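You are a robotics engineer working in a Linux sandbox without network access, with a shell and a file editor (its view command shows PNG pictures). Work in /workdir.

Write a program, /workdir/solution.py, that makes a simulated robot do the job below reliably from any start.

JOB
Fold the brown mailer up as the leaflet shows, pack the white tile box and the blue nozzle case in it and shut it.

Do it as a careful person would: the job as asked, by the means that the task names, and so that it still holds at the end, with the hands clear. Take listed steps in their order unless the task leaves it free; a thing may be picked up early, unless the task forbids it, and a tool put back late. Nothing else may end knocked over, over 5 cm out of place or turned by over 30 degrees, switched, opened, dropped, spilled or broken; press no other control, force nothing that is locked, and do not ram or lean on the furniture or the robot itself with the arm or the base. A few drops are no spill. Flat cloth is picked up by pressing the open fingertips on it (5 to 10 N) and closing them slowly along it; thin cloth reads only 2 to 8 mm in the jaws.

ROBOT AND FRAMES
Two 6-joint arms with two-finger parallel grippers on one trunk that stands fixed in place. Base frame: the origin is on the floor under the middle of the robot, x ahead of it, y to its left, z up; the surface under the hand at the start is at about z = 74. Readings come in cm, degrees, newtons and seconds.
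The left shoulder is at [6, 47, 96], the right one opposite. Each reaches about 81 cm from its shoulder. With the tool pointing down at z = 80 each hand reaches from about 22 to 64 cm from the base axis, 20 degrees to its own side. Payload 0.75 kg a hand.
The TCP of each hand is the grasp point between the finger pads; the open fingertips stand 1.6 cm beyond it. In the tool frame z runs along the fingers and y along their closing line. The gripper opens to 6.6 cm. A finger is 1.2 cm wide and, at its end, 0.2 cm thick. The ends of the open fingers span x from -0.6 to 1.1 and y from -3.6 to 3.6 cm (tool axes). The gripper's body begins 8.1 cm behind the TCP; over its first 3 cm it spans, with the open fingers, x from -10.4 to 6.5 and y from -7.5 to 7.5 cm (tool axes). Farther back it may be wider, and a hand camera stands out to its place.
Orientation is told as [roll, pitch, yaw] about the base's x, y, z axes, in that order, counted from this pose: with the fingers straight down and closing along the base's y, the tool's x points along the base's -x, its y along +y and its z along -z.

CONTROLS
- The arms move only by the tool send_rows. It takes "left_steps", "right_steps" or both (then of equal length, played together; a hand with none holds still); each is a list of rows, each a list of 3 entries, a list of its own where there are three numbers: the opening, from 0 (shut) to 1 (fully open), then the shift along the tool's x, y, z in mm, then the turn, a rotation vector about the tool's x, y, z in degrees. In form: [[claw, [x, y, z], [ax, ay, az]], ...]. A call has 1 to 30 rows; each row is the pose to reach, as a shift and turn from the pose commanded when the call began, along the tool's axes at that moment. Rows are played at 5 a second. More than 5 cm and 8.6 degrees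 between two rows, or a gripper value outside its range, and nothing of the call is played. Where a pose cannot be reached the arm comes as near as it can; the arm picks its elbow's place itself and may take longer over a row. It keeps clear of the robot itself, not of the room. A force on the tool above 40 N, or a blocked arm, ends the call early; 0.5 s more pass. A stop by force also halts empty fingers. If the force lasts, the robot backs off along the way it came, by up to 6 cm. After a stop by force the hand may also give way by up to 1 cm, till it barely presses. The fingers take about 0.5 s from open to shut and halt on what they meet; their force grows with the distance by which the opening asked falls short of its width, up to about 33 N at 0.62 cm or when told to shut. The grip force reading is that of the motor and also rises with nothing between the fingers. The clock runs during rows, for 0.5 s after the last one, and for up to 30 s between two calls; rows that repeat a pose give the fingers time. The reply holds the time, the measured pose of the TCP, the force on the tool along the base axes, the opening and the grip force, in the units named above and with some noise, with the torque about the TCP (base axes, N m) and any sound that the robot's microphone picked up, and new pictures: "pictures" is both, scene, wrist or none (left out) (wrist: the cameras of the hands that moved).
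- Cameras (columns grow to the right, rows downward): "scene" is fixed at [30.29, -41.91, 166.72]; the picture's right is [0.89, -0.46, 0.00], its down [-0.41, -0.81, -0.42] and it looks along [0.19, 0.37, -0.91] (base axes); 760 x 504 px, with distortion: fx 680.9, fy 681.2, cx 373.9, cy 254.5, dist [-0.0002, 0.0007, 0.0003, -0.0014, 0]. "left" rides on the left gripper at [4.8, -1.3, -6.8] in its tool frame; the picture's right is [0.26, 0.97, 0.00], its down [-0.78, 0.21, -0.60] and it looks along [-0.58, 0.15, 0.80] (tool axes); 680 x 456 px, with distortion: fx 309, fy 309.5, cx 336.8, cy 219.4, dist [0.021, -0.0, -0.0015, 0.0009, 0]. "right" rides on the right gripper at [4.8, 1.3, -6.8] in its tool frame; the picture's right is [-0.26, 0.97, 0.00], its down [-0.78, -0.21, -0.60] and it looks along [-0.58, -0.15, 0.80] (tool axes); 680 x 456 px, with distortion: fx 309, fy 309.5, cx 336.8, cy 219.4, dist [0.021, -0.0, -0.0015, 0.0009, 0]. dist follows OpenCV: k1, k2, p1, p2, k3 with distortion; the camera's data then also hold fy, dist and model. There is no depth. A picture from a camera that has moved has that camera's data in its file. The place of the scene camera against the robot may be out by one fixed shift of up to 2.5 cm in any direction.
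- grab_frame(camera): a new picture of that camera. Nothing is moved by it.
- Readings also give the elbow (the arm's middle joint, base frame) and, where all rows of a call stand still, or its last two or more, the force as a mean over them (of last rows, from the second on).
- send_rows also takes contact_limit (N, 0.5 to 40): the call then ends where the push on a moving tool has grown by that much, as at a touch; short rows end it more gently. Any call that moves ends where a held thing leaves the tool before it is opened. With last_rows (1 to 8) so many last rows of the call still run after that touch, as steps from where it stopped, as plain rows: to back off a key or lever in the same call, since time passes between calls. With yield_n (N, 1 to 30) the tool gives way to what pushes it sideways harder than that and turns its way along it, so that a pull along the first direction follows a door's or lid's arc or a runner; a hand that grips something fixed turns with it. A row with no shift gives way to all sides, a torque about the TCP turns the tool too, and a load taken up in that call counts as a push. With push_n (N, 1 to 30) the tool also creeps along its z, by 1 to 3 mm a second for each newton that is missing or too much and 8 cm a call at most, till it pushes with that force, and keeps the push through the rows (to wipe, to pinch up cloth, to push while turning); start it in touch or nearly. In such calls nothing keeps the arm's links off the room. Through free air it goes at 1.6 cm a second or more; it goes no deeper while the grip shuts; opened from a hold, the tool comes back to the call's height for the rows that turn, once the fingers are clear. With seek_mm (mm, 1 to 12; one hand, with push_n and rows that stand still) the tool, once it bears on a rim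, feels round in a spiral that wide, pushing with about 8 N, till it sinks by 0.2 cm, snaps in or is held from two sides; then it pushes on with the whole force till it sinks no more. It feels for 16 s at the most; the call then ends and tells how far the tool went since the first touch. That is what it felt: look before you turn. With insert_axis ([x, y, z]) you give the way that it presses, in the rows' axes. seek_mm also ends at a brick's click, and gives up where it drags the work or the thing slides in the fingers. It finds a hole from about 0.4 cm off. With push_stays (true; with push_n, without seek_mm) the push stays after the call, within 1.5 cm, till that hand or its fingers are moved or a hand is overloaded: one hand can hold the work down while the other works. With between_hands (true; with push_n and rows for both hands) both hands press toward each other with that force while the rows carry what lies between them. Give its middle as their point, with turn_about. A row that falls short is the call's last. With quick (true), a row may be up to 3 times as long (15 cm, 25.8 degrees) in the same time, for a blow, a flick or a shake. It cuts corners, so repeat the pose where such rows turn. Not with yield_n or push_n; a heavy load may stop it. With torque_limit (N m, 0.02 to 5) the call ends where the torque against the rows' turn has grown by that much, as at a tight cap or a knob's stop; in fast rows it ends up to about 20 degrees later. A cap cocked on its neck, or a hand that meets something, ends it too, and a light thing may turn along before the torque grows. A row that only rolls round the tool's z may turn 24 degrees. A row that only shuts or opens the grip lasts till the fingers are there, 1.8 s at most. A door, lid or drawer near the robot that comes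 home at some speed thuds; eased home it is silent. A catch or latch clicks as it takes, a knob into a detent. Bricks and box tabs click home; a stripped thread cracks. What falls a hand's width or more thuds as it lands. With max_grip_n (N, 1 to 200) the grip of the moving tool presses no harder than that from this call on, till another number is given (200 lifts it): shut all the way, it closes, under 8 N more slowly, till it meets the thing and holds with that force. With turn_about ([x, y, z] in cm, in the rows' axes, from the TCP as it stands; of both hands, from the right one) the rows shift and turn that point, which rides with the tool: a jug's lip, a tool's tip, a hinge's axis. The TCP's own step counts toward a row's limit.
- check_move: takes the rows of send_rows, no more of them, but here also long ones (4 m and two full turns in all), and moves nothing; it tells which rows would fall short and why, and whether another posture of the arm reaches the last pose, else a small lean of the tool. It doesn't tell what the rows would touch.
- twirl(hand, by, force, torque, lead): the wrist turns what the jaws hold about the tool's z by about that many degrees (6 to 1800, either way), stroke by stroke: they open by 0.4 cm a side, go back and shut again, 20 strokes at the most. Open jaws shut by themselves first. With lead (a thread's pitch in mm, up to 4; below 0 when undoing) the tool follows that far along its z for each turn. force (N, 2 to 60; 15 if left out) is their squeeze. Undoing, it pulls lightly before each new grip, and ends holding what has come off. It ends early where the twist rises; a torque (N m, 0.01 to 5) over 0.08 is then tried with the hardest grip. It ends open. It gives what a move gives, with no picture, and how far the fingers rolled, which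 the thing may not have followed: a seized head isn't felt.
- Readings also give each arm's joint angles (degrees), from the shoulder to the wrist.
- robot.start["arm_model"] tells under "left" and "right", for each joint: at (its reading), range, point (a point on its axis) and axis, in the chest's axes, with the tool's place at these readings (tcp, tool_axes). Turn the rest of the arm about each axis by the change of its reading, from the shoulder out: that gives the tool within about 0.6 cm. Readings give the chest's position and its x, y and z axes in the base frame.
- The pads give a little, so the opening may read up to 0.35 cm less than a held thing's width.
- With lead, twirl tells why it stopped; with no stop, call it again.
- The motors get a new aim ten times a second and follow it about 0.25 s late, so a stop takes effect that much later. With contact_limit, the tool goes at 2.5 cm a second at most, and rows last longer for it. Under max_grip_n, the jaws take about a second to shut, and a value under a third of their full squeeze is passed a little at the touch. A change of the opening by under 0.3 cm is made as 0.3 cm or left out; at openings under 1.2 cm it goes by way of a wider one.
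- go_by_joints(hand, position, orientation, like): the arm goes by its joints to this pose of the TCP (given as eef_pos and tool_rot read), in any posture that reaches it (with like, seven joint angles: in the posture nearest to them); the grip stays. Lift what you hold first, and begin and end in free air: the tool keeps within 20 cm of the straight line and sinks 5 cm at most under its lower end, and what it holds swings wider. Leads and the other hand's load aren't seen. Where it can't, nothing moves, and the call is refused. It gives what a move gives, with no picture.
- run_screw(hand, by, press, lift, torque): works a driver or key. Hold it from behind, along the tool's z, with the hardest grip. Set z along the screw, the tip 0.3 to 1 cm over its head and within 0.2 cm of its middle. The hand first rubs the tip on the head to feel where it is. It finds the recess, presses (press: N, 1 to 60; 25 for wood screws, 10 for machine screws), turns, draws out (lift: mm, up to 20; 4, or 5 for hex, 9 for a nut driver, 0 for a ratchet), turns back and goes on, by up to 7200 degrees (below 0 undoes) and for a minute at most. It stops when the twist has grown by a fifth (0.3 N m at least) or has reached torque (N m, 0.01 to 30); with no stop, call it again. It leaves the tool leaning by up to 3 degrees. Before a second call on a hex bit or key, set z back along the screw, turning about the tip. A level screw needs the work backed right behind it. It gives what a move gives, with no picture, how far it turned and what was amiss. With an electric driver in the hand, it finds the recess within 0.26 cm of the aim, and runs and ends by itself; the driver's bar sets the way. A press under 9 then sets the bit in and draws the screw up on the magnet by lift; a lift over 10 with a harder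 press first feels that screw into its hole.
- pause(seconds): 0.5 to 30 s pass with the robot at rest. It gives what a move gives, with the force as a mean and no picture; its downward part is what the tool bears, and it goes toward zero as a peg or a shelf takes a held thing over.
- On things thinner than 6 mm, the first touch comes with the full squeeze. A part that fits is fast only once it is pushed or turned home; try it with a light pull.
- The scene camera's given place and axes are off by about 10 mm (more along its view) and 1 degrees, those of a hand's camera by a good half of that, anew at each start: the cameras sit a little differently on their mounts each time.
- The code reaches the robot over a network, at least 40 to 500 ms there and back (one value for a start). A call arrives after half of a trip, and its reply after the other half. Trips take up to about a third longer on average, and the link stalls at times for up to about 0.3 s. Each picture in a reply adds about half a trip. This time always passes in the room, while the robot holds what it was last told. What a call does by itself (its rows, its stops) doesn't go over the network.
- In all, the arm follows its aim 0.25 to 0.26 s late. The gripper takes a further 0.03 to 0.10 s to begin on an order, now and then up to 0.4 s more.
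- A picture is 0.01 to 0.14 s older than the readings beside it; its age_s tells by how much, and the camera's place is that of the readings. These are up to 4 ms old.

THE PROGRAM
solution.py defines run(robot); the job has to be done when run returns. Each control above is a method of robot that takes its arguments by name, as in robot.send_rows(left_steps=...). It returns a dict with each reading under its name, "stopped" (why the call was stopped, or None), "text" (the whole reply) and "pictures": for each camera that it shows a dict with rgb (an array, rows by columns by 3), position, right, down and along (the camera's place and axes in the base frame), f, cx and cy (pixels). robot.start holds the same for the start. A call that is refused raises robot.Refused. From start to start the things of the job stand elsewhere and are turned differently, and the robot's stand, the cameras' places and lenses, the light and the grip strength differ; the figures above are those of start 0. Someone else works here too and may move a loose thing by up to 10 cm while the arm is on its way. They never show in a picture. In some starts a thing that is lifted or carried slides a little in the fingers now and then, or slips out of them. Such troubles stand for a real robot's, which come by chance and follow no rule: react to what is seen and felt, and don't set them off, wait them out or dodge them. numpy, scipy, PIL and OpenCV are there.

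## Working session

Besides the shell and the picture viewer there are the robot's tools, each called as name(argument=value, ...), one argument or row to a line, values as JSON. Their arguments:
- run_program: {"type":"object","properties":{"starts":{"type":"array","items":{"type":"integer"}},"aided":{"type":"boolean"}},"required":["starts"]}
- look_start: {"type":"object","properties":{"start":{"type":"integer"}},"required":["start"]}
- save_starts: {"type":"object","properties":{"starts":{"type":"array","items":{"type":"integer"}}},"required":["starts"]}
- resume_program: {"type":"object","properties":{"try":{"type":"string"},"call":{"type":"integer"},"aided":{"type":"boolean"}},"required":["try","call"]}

Start 0 reads:
time: 0.0
left_eef_pos: [28.66, 3.07, 107.11]
left_tool_rot: [1.0, 0.5, -0.3]
left_contact_force: [-0.2, -0.1, -0.1]
left_ft_torque: [-0.02, -0.04, 0.03]
left_gripper_width: 6.59
left_grasp_force: 0.0
left_joint angles: [62.7, 32.7, 0.0, 39.7, 0.0, 108.7, 62.4]
left_elbow: [15.7, 28.12, 118.01]
right_eef_pos: [36.39, -39.7, 99.88]
right_tool_rot: [-0.3, 0.8, 0.1]
right_contact_force: [0.3, -0.6, 0.8]
right_ft_torque: [-0.01, -0.03, -0.01]
right_gripper_width: 6.59
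right_grasp_force: 0.0
right_joint angles: [13.6, -6.9, 0.0, 109.7, -0.1, 78.1, 13.4]
right_elbow: [8.2, -46.5, 126.51]
chest position: [0.02, -0.02, 96.0]
chest axes: [[1.0, 0.0, 0.0], [0.0, 1.0, 0.0], [0.0, 0.0, 1.0]]
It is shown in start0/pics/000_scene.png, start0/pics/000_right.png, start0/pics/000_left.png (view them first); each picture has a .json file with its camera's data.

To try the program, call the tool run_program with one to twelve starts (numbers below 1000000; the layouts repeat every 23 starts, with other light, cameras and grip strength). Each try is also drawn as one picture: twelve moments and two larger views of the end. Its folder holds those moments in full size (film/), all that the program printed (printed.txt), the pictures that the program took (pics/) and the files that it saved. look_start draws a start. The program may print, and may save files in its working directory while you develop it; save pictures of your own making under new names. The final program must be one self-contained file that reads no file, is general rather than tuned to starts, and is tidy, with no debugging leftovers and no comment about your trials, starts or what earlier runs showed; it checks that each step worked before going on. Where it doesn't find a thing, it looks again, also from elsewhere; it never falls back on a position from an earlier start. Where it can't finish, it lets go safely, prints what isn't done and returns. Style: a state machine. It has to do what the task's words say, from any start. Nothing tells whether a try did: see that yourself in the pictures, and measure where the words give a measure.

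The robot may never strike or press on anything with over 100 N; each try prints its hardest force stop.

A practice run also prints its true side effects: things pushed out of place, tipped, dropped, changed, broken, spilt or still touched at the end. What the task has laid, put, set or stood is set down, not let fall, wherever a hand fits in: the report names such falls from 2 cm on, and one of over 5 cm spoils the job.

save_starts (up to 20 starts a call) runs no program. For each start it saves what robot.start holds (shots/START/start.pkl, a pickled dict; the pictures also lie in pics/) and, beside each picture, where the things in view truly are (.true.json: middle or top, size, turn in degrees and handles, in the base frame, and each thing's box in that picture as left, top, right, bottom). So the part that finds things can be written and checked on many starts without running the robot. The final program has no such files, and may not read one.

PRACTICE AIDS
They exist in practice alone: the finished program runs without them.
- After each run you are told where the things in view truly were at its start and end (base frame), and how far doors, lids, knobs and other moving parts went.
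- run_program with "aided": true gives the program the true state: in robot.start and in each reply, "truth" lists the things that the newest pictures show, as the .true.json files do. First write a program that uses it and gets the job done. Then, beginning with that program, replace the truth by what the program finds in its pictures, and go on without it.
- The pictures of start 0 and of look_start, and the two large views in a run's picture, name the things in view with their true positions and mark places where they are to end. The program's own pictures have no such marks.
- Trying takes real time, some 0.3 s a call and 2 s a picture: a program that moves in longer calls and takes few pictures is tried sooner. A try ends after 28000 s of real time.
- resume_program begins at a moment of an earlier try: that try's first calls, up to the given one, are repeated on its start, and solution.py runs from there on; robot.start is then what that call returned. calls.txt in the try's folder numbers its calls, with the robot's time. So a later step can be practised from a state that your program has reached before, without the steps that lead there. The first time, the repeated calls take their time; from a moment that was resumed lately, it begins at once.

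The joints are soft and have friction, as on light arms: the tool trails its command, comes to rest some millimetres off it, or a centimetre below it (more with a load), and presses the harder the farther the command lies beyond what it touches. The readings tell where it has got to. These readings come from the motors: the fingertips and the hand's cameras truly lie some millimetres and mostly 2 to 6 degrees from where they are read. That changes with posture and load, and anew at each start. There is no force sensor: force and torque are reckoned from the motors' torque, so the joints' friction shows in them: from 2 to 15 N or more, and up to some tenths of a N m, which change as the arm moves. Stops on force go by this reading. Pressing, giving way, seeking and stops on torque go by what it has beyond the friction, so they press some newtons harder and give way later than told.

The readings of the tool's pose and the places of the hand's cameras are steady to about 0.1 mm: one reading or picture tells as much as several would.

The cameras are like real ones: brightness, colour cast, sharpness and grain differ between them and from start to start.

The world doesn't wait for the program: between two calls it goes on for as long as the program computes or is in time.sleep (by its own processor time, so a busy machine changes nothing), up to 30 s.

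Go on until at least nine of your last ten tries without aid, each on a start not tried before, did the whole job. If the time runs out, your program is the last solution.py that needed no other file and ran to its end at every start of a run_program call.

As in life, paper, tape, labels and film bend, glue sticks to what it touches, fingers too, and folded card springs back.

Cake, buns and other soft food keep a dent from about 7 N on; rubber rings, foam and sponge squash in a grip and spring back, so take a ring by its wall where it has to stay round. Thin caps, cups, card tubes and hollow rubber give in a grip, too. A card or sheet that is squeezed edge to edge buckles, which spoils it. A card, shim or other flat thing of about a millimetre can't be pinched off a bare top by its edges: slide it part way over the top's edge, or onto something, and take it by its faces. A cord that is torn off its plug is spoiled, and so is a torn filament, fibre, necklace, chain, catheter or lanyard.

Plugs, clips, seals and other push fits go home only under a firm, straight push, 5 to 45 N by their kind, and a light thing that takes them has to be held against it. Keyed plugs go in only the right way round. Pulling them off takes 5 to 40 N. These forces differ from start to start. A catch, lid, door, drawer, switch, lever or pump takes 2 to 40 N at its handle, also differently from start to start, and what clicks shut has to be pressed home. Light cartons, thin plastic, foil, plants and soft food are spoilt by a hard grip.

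```bash
cd /workdir; ls -laR . | head -50; cat start0/pics/*.json; nproc; free -g; python3 -V
```

```text
.:
total 16
drwxr-xr-x  4 agent agent 4096 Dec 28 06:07 .
drwxr-xr-x 22 root  root  4096 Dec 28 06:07 ..
drwxr-xr-x  2 agent agent 4096 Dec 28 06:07 pics
drwxr-xr-x  3 agent agent 4096 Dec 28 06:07 start0

./pics:
total 8
drwxr-xr-x 2 agent agent 4096 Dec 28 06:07 .
drwxr-xr-x 4 agent agent 4096 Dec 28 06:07 ..

./start0:
total 12
drwxr-xr-x 3 agent agent 4096 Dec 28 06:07 .
drwxr-xr-x 4 agent agent 4096 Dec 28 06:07 ..
drwxr-xr-x 2 agent agent 4096 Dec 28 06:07 pics

./start0/pics:
total 1412
drwxr-xr-x 2 agent agent   4096 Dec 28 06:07 .
drwxr-xr-x 3 agent agent   4096 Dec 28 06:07 ..
-rw-r--r-- 1 agent agent    268 Jan  1  1970 000_left.json
-rw-r--r-- 1 agent agent 428545 Jan  1  1970 000_left.png
-rw-r--r-- 1 agent agent    272 Jan  1  1970 000_right.json
-rw-r--r-- 1 agent agent 468478 Jan  1  1970 000_right.png
-rw-r--r-- 1 agent agent    276 Jan  1  1970 000_scene.json
-rw-r--r-- 1 agent agent 520868 Jan  1  1970 000_scene.png
{"position": [23.97, 1.6, 113.92], "right": [-0.2504, 0.968, 0.0165], "down": [0.7816, 0.1921, 0.5935], "along": [0.5714, 0.1615, -0.8047], "f": 309.0, "cx": 336.8, "cy": 219.4, "fy": 309.5, "dist": [0.021, -0.0, -0.0015, 0.0009, 0], "model": "radial", "age_s": 0.029}{"position": [31.7, -38.43, 106.67], "right": [0.2546, 0.967, -0.0097], "down": [0.7832, -0.2004, 0.5885], "along": [0.5672, -0.1574, -0.8085], "f": 309.0, "cx": 336.8, "cy": 219.4, "fy": 309.5, "dist": [0.021, -0.0, -0.0015, 0.0009, 0], "model": "radial", "age_s": 0.024}{"position": [30.29, -41.91, 166.72], "right": [0.8896, -0.4567, 0.0], "down": [-0.4143, -0.8071, -0.4206], "along": [0.1921, 0.3742, -0.9072], "f": 680.9, "cx": 373.9, "cy": 254.5, "fy": 681.2, "dist": [-0.0002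, 0.0007, 0.0003, -0.0014, 0], "model": "radial", "age_s": 0.081}2
               total        used        free      shared  buff/cache   available
Mem:               3           0           3           0           0           3
Swap:              0           0           0
Python 3.13.15
```

View /workdir/start0/pics/000_scene.png

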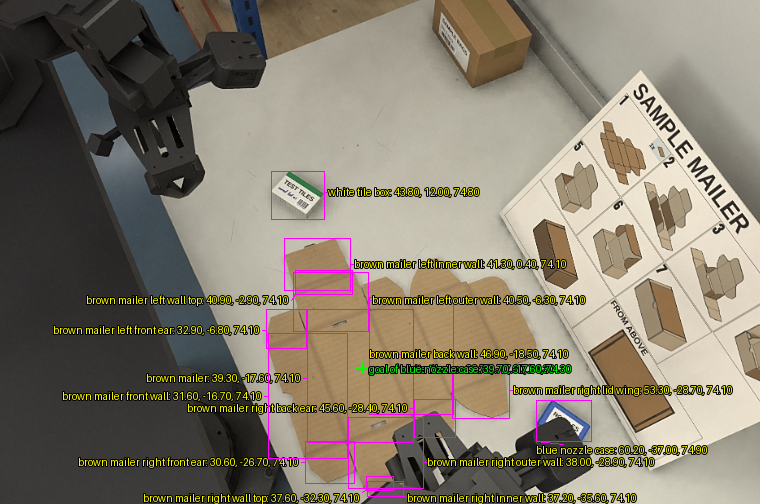

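View /workdir/start0/pics/000_right.png

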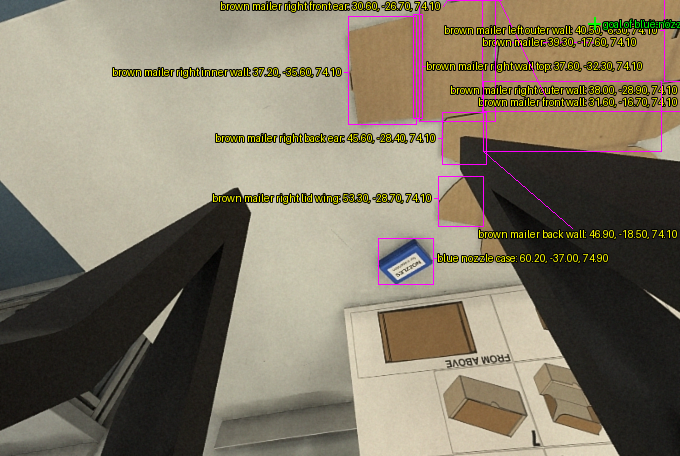

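View /workdir/start0/pics/000_left.png

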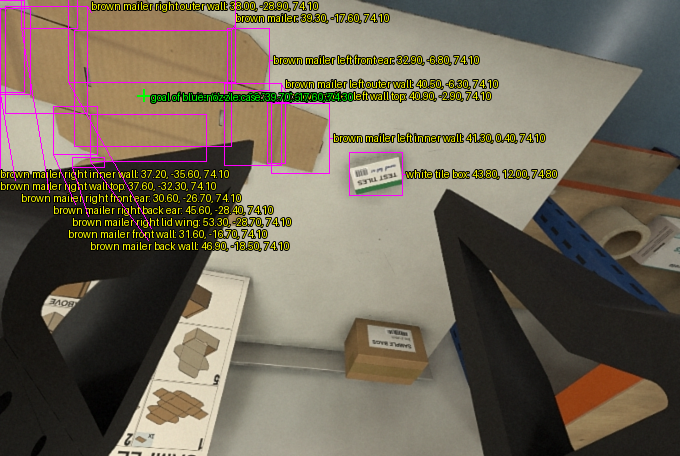

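save_starts(
  starts=[0,1,2,3,4,5,6,7,8,9,10,11],
)

```text
shots/0: start.pkl, pics/000_scene.true.json, pics/000_right.true.json, pics/000_left.true.json
shots/1: start.pkl, pics/000_scene.true.json, pics/000_right.true.json, pics/000_left.true.json
shots/2: start.pkl, pics/000_scene.true.json, pics/000_right.true.json, pics/000_left.true.json
shots/3: start.pkl, pics/000_scene.true.json, pics/000_right.true.json, pics/000_left.true.json
shots/4: start.pkl, pics/000_scene.true.json, pics/000_right.true.json, pics/000_left.true.json
shots/5: start.pkl, pics/000_scene.true.json, pics/000_right.true.json, pics/000_left.true.json
shots/6: start.pkl, pics/000_scene.true.json, pics/000_right.true.json, pics/000_left.true.json
shots/7: start.pkl, pics/000_scene.true.json, pics/000_right.true.json, pics/000_left.true.json
shots/8: start.pkl, pics/000_scene.true.json, pics/000_right.true.json, pics/000_left.true.json
shots/9: start.pkl, pics/000_scene.true.json, pics/000_right.true.json, pics/000_left.true.json
shots/10: start.pkl, pics/000_scene.true.json, pics/000_right.true.json, pics/000_left.true.json
shots/11: start.pkl, pics/000_scene.true.json, pics/000_right.true.json, pics/000_left.true.json
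```

```bash
cd /workdir; ls -R shots/0; cat shots/0/pics/000_scene.true.json; echo; python3 -c "
import pickle
d=pickle.load(open('shots/0/start.pkl','rb'))
for k,v in d.items():
    if k=='pictures':
        for c,p in v.items(): print(c,{a:(b if a!='rgb' else b.shape) for a,b in p.items()})
    else: print(k,v)
"; pip list 2>/dev/null
```

```text
shots/0:
pics
start.pkl

shots/0/pics:
000_left.json
000_left.png
000_left.true.json
000_right.json
000_right.png
000_right.true.json
000_scene.json
000_scene.png
000_scene.true.json
{"time_s": 0.0, "things": [{"name": "brown mailer", "centre": [39.3, -17.6, 74.1], "size": [16.6, 9.3, 0.3], "yaw": -97.0, "tilt": 0, "foot_top_z": [74.0, 74.3], "box": [307, 309, 413, 442]}, {"name": "white tile box", "centre": [43.8, 12.0, 74.8], "size": [7.0, 4.5, 1.7], "yaw": -64.0, "tilt": 0, "foot_top_z": [74.0, 75.7], "box": [271, 171, 324, 219]}, {"name": "brown mailer inside", "top": [39.7, -17.6, 74.3], "size": [12.2, 6.6], "yaw": -97.0}, {"name": "blue nozzle case", "centre": [60.2, -37.0, 74.9], "size": [6.0, 4.0, 1.8], "yaw": -65.0, "tilt": 0, "foot_top_z": [74.0, 75.8], "box": [536, 400, 591, 441]}, {"name": "brown mailer right inner wall", "centre": [37.2, -35.6, 74.1], "handles": [[36.9, -37.8, 74.1]], "moves": "turns", "axis": [-0.99, 0.11, 0.0], "pivot": [37.5, -32.6, 74.1], "now": -0.0, "shut_open": [90.0, 0.0], "box": [367, 481, 403, 496]}, {"name": "brown mailer right wall top", "centre": [37.6, -32.3, 74.1], "moves": "turns", "axis": [-0.99, 0.11, 0.0], "pivot": [37.6, -31.9, 74.1], "now": -0.0, "shut_open": [90.0, 0.0], "box": [366, 476, 393, 490]}, {"name": "brown mailer right outer wall", "centre": [38.0, -28.9, 74.1], "moves": "turns", "axis": [-0.99, 0.11, 0.0], "pivot": [38.3, -25.9, 74.1], "now": -0.0, "shut_open": [90.0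, 0.0], "box": [348, 417, 423, 488]}, {"name": "brown mailer right front ear", "centre": [30.6, -26.7, 74.1], "handles": [[30.8, -28.2, 74.1]], "moves": "turns", "axis": [-0.99, 0.11, 0.0], "pivot": [30.6, -24.7, 74.1], "now": -0.0, "shut_open": [90.0, 0.0], "box": [305, 441, 354, 483]}, {"name": "brown mailer right back ear", "centre": [45.6, -28.4, 74.1], "handles": [[45.1, -29.8, 74.1]], "moves": "turns", "axis": [-0.99, 0.11, 0.0], "pivot": [46.1, -26.4, 74.1], "now": 0.0, "shut_open": [90.0, 0.0], "box": [414, 399, 455, 437]}, {"name": "brown mailer right lid wing", "centre": [53.3, -28.7, 74.1], "handles": [[53.9, -30.9, 74.1]], "moves": "turns", "axis": [-0.99, 0.11, 0.0], "pivot": [53.4, -26.5, 74.1], "now": 0.0, "shut_open": [90.0, 0.0], "box": [452, 372, 509, 418]}, {"name": "brown mailer left front ear", "centre": [32.9, -6.8, 74.1], "handles": [[33.4, -5.4, 74.1]], "moves": "turns", "axis": [0.99, -0.11, 0.0], "pivot": [32.4, -8.8, 74.1], "now": -0.0, "shut_open": [90.0, 0.0], "box": [266, 309, 306, 348]}, {"name": "brown mailer front wall", "centre": [31.6, -16.7, 74.1], "moves": "turns", "axis": [0.11, 0.99, 0.0], "pivot": [34.6, -17.1, 74.1], "now": 0.0, "shut_open": [90.0, 0.0], "box": [268, 333, 347, 458]}, {"name": "brown mailer back wall", "centre": [46.9, -18.5, 74.1], "moves": "turns", "axis": [-0.11, -0.99, 0.0], "pivot": [43.9, -18.1, 74.1], "now": -0.0, "shut_open": [90.0, 0.0], "box": [369, 297, 453, 414]}, {"name": "brown mailer left inner wall", "centre": [41.3, 0.4, 74.1], "handles": [[41.6, 2.6, 74.1]], "moves": "turns", "axis": [0.99, -0.11, 0.0], "pivot": [41.0, -2.6, 74.1], "now": -0.0, "shut_open": [90.0, 0.0], "box": [284, 238, 350, 290]}, {"name": "brown mailer left wall top", "centre": [40.9, -2.9, 74.1], "moves": "turns", "axis": [0.99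, -0.11, 0.0], "pivot": [40.9, -3.3, 74.1], "now": -0.0, "shut_open": [90.0, 0.0], "box": [295, 270, 352, 294]}, {"name": "brown mailer left outer wall", "centre": [40.5, -6.3, 74.1], "moves": "turns", "axis": [0.99, -0.11, 0.0], "pivot": [40.2, -9.3, 74.1], "now": -0.0, "shut_open": [90.0, 0.0], "box": [293, 272, 368, 331]}]}
stopped None
text time: 0.0
left_eef_pos: [28.66, 3.07, 107.11]
left_tool_rot: [1.0, 0.5, -0.3]
left_contact_force: [-0.2, -0.1, -0.1]
left_ft_torque: [-0.02, -0.04, 0.03]
left_gripper_width: 6.59
left_grasp_force: 0.0
left_joint angles: [62.7, 32.7, 0.0, 39.7, 0.0, 108.7, 62.4]
left_elbow: [15.7, 28.12, 118.01]
right_eef_pos: [36.39, -39.7, 99.88]
right_tool_rot: [-0.3, 0.8, 0.1]
right_contact_force: [0.3, -0.6, 0.8]
right_ft_torque: [-0.01, -0.03, -0.01]
right_gripper_width: 6.59
right_grasp_force: 0.0
right_joint angles: [13.6, -6.9, 0.0, 109.7, -0.1, 78.1, 13.4]
right_elbow: [8.2, -46.5, 126.51]
chest position: [0.02, -0.02, 96.0]
chest axes: [[1.0, 0.0, 0.0], [0.0, 1.0, 0.0], [0.0, 0.0, 1.0]]
time 0.0
left_eef_pos [28.66, 3.07, 107.11]
left_tool_rot [1.0, 0.5, -0.3]
left_contact_force [-0.2, -0.1, -0.1]
left_ft_torque [-0.02, -0.04, 0.03]
left_gripper_width 6.59
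left_grasp_force 0.0
left_joint angles [62.7, 32.7, 0.0, 39.7, 0.0, 108.7, 62.4]
left_elbow [15.7, 28.12, 118.01]
right_eef_pos [36.39, -39.7, 99.88]
right_tool_rot [-0.3, 0.8, 0.1]
right_contact_force [0.3, -0.6, 0.8]
right_ft_torque [-0.01, -0.03, -0.01]
right_gripper_width 6.59
right_grasp_force 0.0
right_joint angles [13.6, -6.9, 0.0, 109.7, -0.1, 78.1, 13.4]
right_elbow [8.2, -46.5, 126.51]
chest position [0.02, -0.02, 96.0]
chest axes [[1.0, 0.0, 0.0], [0.0, 1.0, 0.0], [0.0, 0.0, 1.0]]
scene {'position': array([ 30.29, -41.91, 166.72]), 'right': array([ 0.8896, -0.4567,  0.    ]), 'down': array([-0.4143, -0.8071, -0.4206]), 'along': array([ 0.1921,  0.3742, -0.9072]), 'f': 680.9, 'cx': 373.9, 'cy': 254.5, 'fy': 681.2, 'dist': array([-0.0002,  0.0007,  0.0003, -0.0014,  0.    ]), 'model': 'radial', 'age_s': 0.081, 'rgb': (504, 760, 3)}
right {'position': array([ 31.7 , -38.43, 106.67]), 'right': array([ 0.2546,  0.967 , -0.0097]), 'down': array([ 0.7832, -0.2004,  0.5885]), 'along': array([ 0.5672, -0.1574, -0.8085]), 'f': 309.0, 'cx': 336.8, 'cy': 219.4, 'fy': 309.5, 'dist': array([ 0.021 , -0.    , -0.0015,  0.0009,  0.    ]), 'model': 'radial', 'age_s': 0.024, 'rgb': (456, 680, 3)}
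left {'position': array([ 23.97,   1.6 , 113.92]), 'right': array([-0.2504,  0.968 ,  0.0165]), 'down': array([0.7816, 0.1921, 0.5935]), 'along': array([ 0.5714,  0.1615, -0.8047]), 'f': 309.0, 'cx': 336.8, 'cy': 219.4, 'fy': 309.5, 'dist': array([ 0.021 , -0.    , -0.0015,  0.0009,  0.    ]), 'model': 'radial', 'age_s': 0.029, 'rgb': (456, 680, 3)}
arm_model {'left': {'at': [62.72, 32.71, 0.0, 39.72, 0.04, 108.68, 62.38], 'range': [[-175.0, 175.0], [-104.0, 70.0], [0.0, 0.0], [2.0, 178.0], [-175.0, 175.0], [-105.0, 126.0], [-175.0, 175.0]], 'point': [[6.0, 47.0, -4.8], [6.0, 47.0, 0.0], [6.0, 47.0, 0.0], [15.73, 28.14, 22.02], [24.47, 11.19, 28.06], [28.84, 2.72, 31.08], [28.74, 2.9, 20.61]], 'axis': [[0.0, 0.0, -1.0], [0.8888, 0.4584, 0.0], [0.0, 0.0, 0.0], [0.8888, 0.4584, 0.0], [-0.437, 0.8473, -0.3018], [0.8889, 0.4582, -0.0006], [0.0095, -0.017, 0.9998]], 'slides': [False, False, False, False, False, False, False], 'tcp': [28.66, 3.06, 11.11], 'tool_axes': [[-0.9999, 0.0053, 0.0088], [0.0054, 0.9998, 0.017], [-0.0087, 0.017, -0.9998]]}, 'right': {'at': [13.57, -6.94, 0.0, 109.72, -0.06, 78.07, 13.44], 'range': [[-175.0, 175.0], [-104.0, 70.0], [0.0, 0.0], [2.0, 178.0], [-175.0, 175.0], [-105.0, 126.0], [-175.0, 175.0]], 'point': [[6.0, -47.0, -4.8], [6.0, -47.0, 0.0], [6.0, -47.0, 0.0], [8.22, -46.46, 30.5], [27.18, -41.89, 26.08], [36.66, -39.6, 23.86], [36.51, -39.65, 13.39]], 'axis': [[0.0, 0.0, 1.0], [-0.2346, 0.9721, 0.0], [0.0, 0.0, 0.0], [-0.2346, 0.9721, 0.0], [0.948, 0.2288, -0.2212], [-0.2348, 0.972, -0.001], [-0.0141, -0.0044, -0.9999]], 'slides': [False, False, False, False, False, False, False], 'tcp': [36.39, -39.69, 3.89], 'tool_axes': [[-0.9999, -0.0016, 0.0133], [-0.0017, 1.0, -0.0044], [-0.0133, -0.0044, -0.9999]]}}
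```

save_starts(
  starts=[12,13,14,15,16,17,18,19,20,21,22],
)

```text
shots/12: start.pkl, pics/000_scene.true.json, pics/000_right.true.json, pics/000_left.true.json
shots/13: start.pkl, pics/000_scene.true.json, pics/000_right.true.json, pics/000_left.true.json
shots/14: start.pkl, pics/000_scene.true.json, pics/000_right.true.json, pics/000_left.true.json
shots/15: start.pkl, pics/000_scene.true.json, pics/000_right.true.json, pics/000_left.true.json
shots/16: start.pkl, pics/000_scene.true.json, pics/000_right.true.json, pics/000_left.true.json
shots/17: start.pkl, pics/000_scene.true.json, pics/000_right.true.json, pics/000_left.true.json
shots/18: start.pkl, pics/000_scene.true.json, pics/000_right.true.json, pics/000_left.true.json
shots/19: start.pkl, pics/000_scene.true.json, pics/000_right.true.json, pics/000_left.true.json
shots/20: start.pkl, pics/000_scene.true.json, pics/000_right.true.json, pics/000_left.true.json
shots/21: start.pkl, pics/000_scene.true.json, pics/000_right.true.json, pics/000_left.true.json
shots/22: start.pkl, pics/000_scene.true.json, pics/000_right.true.json, pics/000_left.true.json
```

```bash
cd /workdir; python3 -c "
import pickle, numpy as np, cv2, json
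ims=[]
for s in range(23):
    d=pickle.load(open(f'shots/{s}/start.pkl','rb'))
    im=d['pictures']['scene']['rgb'][:,:,::-1].copy()
    cv2.putText(im,str(s),(10,40),0,1.3,(0,0,255),3)
    ims.append(im)
    th={}
    for c in ['scene','left','right']:
        for t in json.load(open(f'shots/{s}/pics/000_{c}.true.json'))['things']:
            th[t['name']]=t
    print(s, im.shape, d['left_eef_pos'], d['right_eef_pos'], d['pictures']['scene']['position'], d['chest position'])
    for n in ['brown mailer','white tile box','blue nozzle case']:
        t=th.get(n); print('    ',n, t and (t['centre'],t['size'],t['yaw']))
    print('    ',[n for n in th if 'mailer' not in n and n not in ('white tile box','blue nozzle case')])
ims.append(ims[0]*0)
for k in range(4):
    a=ims[k*6:k*6+6]
    cv2.imwrite(f'/tmp/m{k}.png',np.vstack([np.hstack(a[0:2]),np.hstack(a[2:4]),np.hstack(a[4:6])]))
"; python3 -c "import scipy, cv2, numpy, PIL; print(scipy.__version__, cv2.__version__, numpy.__version__)"; python3 -c "import mujoco"; python3 -c "import matplotlib"; python3 -c "import numba"; which gcc g++
```

```text
0 (504, 760, 3) [28.66, 3.07, 107.11] [36.39, -39.7, 99.88] [ 30.29 -41.91 166.72] [0.02, -0.02, 96.0]
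     brown mailer ([39.3, -17.6, 74.1], [16.6, 9.3, 0.3], -97.0)
     white tile box ([43.8, 12.0, 74.8], [7.0, 4.5, 1.7], -64.0)
     blue nozzle case ([60.2, -37.0, 74.9], [6.0, 4.0, 1.8], -65.0)
     []
1 (504, 760, 3) [32.31, 14.17, 100.4] [32.53, -13.64, 106.1] [ 22.76  -2.49 173.8 ] [0.01, 0.0, 96.01]
     brown mailer ([26.6, -0.1, 74.1], [16.6, 9.3, 0.3], -106.0)
     white tile box ([27.5, 28.8, 74.8], [7.0, 4.5, 1.7], -115.0)
     blue nozzle case ([49.0, -28.3, 74.9], [6.0, 4.0, 1.8], -108.0)
     []
2 (504, 760, 3) [28.78, -1.4, 103.58] [39.63, -38.25, 102.7] [ 25.14 -16.69 169.49] [0.01, 0.01, 96.0]
     brown mailer ([35.6, -19.1, 74.1], [16.6, 9.3, 0.3], -79.0)
     white tile box ([44.7, 13.2, 74.8], [7.0, 4.5, 1.7], -81.0)
     blue nozzle case ([57.6, -42.1, 74.9], [6.0, 4.0, 1.8], -77.0)
     []
3 (504, 760, 3) [39.12, 14.45, 97.62] [32.61, -13.46, 104.69] [  2.35  -4.85 167.02] [0.0, 0.0, 96.0]
     brown mailer ([27.4, -4.7, 74.1], [16.6, 9.3, 0.3], -101.0)
     white tile box ([35.5, 32.3, 74.8], [7.0, 4.5, 1.7], -103.0)
     blue nozzle case ([32.9, -29.4, 74.9], [6.0, 4.0, 1.8], -93.0)
     []
4 (504, 760, 3) [28.75, -0.79, 100.05] [40.77, -32.24, 105.89] [ 26.79 -24.61 171.97] [0.01, 0.0, 95.98]
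     brown mailer ([38.1, -17.0, 74.1], [16.6, 9.3, 0.3], -98.0)
     white tile box ([50.1, 10.6, 74.8], [7.0, 4.5, 1.7], -98.0)
     blue nozzle case ([51.2, -37.5, 74.9], [6.0, 4.0, 1.8], -77.0)
     []
5 (504, 760, 3) [30.71, 43.91, 97.16] [28.31, 5.14, 94.24] [ 21.67  11.34 170.88] [0.01, -0.0, 96.0]
     brown mailer ([30.4, 24.0, 74.1], [16.6, 9.3, 0.3], -93.0)
     white tile box ([49.8, 41.1, 74.8], [7.0, 4.5, 1.7], -112.0)
     blue nozzle case ([42.5, -11.7, 74.9], [6.0, 4.0, 1.8], -131.0)
     []
6 (504, 760, 3) [40.04, 11.48, 96.64] [35.31, -22.31, 103.58] [ 17.37 -13.05 174.44] [0.01, -0.01, 96.0]
     brown mailer ([34.1, -6.0, 74.1], [16.6, 9.3, 0.3], -106.0)
     white tile box ([38.6, 28.7, 74.8], [7.0, 4.5, 1.7], -97.0)
     blue nozzle case ([29.2, -31.3, 74.9], [6.0, 4.0, 1.8], -117.0)
     []
7 (504, 760, 3) [28.72, 2.61, 106.25] [41.38, -26.34, 103.67] [ 10.16 -17.2  165.85] [-0.0, 0.01, 95.99]
     brown mailer ([28.7, -6.9, 74.1], [16.6, 9.3, 0.3], -96.0)
     white tile box ([40.7, 14.3, 74.8], [7.0, 4.5, 1.7], -46.0)
     blue nozzle case ([46.4, -35.4, 74.9], [6.0, 4.0, 1.8], -84.0)
     []
8 (504, 760, 3) [32.37, 14.06, 102.35] [36.82, -19.62, 101.4] [ 19.21  -7.07 168.02] [-0.02, -0.0, 96.0]
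     brown mailer ([28.1, -3.3, 74.1], [16.6, 9.3, 0.3], -73.0)
     white tile box ([47.5, 22.8, 74.8], [7.0, 4.5, 1.7], -72.0)
     blue nozzle case ([39.6, -25.8, 74.9], [6.0, 4.0, 1.8], -125.0)
     []
9 (504, 760, 3) [35.16, 1.66, 101.97] [43.3, -34.12, 104.26] [ 31.29 -39.69 166.44] [0.0, 0.01, 95.99]
     brown mailer ([41.0, -14.8, 74.1], [16.6, 9.3, 0.3], -106.0)
     white tile box ([44.5, 15.1, 74.8], [7.0, 4.5, 1.7], -78.0)
     blue nozzle case ([48.6, -41.2, 74.9], [6.0, 4.0, 1.8], -119.0)
     []
10 (504, 760, 3) [28.37, 4.86, 107.17] [43.91, -33.47, 103.77] [  1.72 -18.61 169.73] [-0.01, -0.0, 96.01]
     brown mailer ([31.0, -5.9, 74.1], [16.6, 9.3, 0.3], -107.0)
     white tile box ([26.8, 22.7, 74.8], [7.0, 4.5, 1.7], -43.0)
     blue nozzle case ([32.5, -38.1, 74.9], [6.0, 4.0, 1.8], -129.0)
     []
11 (504, 760, 3) [41.3, 26.17, 102.83] [33.36, -11.45, 103.44] [ 21.16 -11.43 167.99] [0.01, -0.0, 96.03]
     brown mailer ([32.0, 5.1, 74.1], [16.6, 9.3, 0.3], -94.0)
     white tile box ([40.5, 28.8, 74.8], [7.0, 4.5, 1.7], -66.0)
     blue nozzle case ([42.2, -24.0, 74.9], [6.0, 4.0, 1.8], -121.0)
     []
12 (504, 760, 3) [28.8, -0.77, 100.1] [40.03, -40.47, 103.36] [ 12.61 -28.61 169.7 ] [0.01, 0.01, 96.0]
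     brown mailer ([36.8, -14.6, 74.1], [16.6, 9.3, 0.3], -72.0)
     white tile box ([47.7, 12.8, 74.8], [7.0, 4.5, 1.7], -108.0)
     blue nozzle case ([32.8, -51.2, 74.9], [6.0, 4.0, 1.8], -64.0)
     []
13 (504, 760, 3) [28.01, 6.79, 106.75] [32.65, -13.33, 104.79] [ 21.55  -0.96 172.19] [-0.02, -0.01, 96.0]
     brown mailer ([35.6, -4.4, 74.1], [16.6, 9.3, 0.3], -115.0)
     white tile box ([42.1, 24.3, 74.8], [7.0, 4.5, 1.7], -64.0)
     blue nozzle case ([51.2, -26.1, 74.9], [6.0, 4.0, 1.8], -97.0)
     []
14 (504, 760, 3) [30.71, 17.55, 105.83] [28.25, -5.68, 105.19] [ 11.38  -4.07 169.66] [0.02, 0.01, 95.98]
     brown mailer ([29.6, 4.8, 74.1], [16.6, 9.3, 0.3], -65.0)
     white tile box ([32.7, 32.1, 74.8], [7.0, 4.5, 1.7], -81.0)
     blue nozzle case ([43.1, -23.8, 74.9], [6.0, 4.0, 1.8], -113.0)
     []
15 (504, 760, 3) [36.92, 65.58, 96.72] [35.31, -28.04, 96.73] [ 23.57  13.06 187.52] [0.02, 0.01, 96.01]
     brown mailer ([30.4, -5.7, 74.1], [16.6, 9.3, 0.3], -150.0)
     white tile box ([59.2, 9.2, 74.8], [7.0, 4.5, 1.7], -109.0)
     blue nozzle case ([31.2, -30.0, 74.9], [6.0, 4.0, 1.8], -109.0)
     ['leaflet']
16 (504, 760, 3) [35.22, 0.16, 98.0] [41.43, -39.22, 107.38] [ 13.34   5.99 199.92] [0.01, -0.0, 96.0]
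     brown mailer ([38.3, -14.0, 74.1], [16.6, 9.3, 0.3], -58.0)
     white tile box ([42.7, 9.1, 74.8], [7.0, 4.5, 1.7], -92.0)
     blue nozzle case ([57.6, -40.7, 74.9], [6.0, 4.0, 1.8], -106.0)
     []
17 (504, 760, 3) [35.19, 22.41, 99.67] [28.15, -5.78, 94.49] [  6.95  10.5  170.87] [-0.02, 0.01, 95.99]
     brown mailer ([35.8, 5.3, 74.1], [16.6, 9.3, 0.3], -79.0)
     white tile box ([29.4, 34.4, 74.8], [7.0, 4.5, 1.7], -48.0)
     blue nozzle case ([42.4, -28.5, 74.9], [6.0, 4.0, 1.8], -122.0)
     []
18 (504, 760, 3) [28.8, 0.73, 105.96] [29.12, -34.88, 103.62] [ 28.53 -32.32 163.84] [-0.0, -0.0, 96.01]
     brown mailer ([36.2, -18.1, 74.1], [16.6, 9.3, 0.3], -59.0)
     white tile box ([44.5, 7.9, 74.8], [7.0, 4.5, 1.7], -55.0)
     blue nozzle case ([50.0, -40.5, 74.9], [6.0, 4.0, 1.8], -64.0)
     []
19 (504, 760, 3) [28.66, -2.05, 96.73] [43.53, -35.85, 102.2] [ 20.73 -16.04 172.58] [0.0, 0.01, 96.01]
     brown mailer ([32.6, -13.8, 74.1], [16.6, 9.3, 0.3], -79.0)
     white tile box ([37.3, 13.6, 74.8], [7.0, 4.5, 1.7], -71.0)
     blue nozzle case ([41.7, -43.9, 74.9], [6.0, 4.0, 1.8], -69.0)
     []
20 (504, 760, 3) [27.17, 9.7, 106.18] [37.16, -18.83, 99.42] [ 16.19 -17.83 168.31] [-0.01, -0.01, 95.99]
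     brown mailer ([25.0, -0.1, 74.1], [16.6, 9.3, 0.3], -59.0)
     white tile box ([46.0, 22.1, 74.8], [7.0, 4.5, 1.7], -73.0)
     blue nozzle case ([36.6, -27.8, 74.9], [6.0, 4.0, 1.8], -100.0)
     []
21 (504, 760, 3) [40.02, 58.14, 93.13] [26.86, -35.72, 105.29] [  8.77  24.4  178.05] [-0.0, 0.01, 95.99]
     brown mailer ([38.8, -25.5, 74.1], [16.6, 9.3, 0.3], -75.0)
     white tile box ([54.4, 12.9, 74.8], [7.0, 4.5, 1.7], -83.0)
     blue nozzle case ([50.3, -38.6, 74.9], [6.0, 4.0, 1.8], -85.0)
     []
22 (504, 760, 3) [28.76, 1.7, 107.38] [37.84, -42.26, 102.6] [ 29.59 -18.43 167.32] [0.01, 0.0, 95.99]
     brown mailer ([39.4, -22.4, 74.1], [16.6, 9.3, 0.3], -90.0)
     white tile box ([45.7, 8.4, 74.8], [7.0, 4.5, 1.7], -95.0)
     blue nozzle case ([51.8, -39.1, 74.9], [6.0, 4.0, 1.8], -89.0)
     []
1.16.1 4.12.0 2.3.5Traceback (most recent call last):
  File "<string>", line 1, in <module>
    import matplotlib
ModuleNotFoundError: No module named 'matplotlib'
Traceback (most recent call last):
  File "<string>", line 1, in <module>
    import numba
ModuleNotFoundError: No module named 'numba'
which: no gcc in (/usr/local/sbin:/usr/local/bin:/usr/sbin:/usr/bin:/sbin:/bin)
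which: no g++ in (/usr/local/sbin:/usr/local/bin:/usr/sbin:/usr/bin:/sbin:/bin)
```

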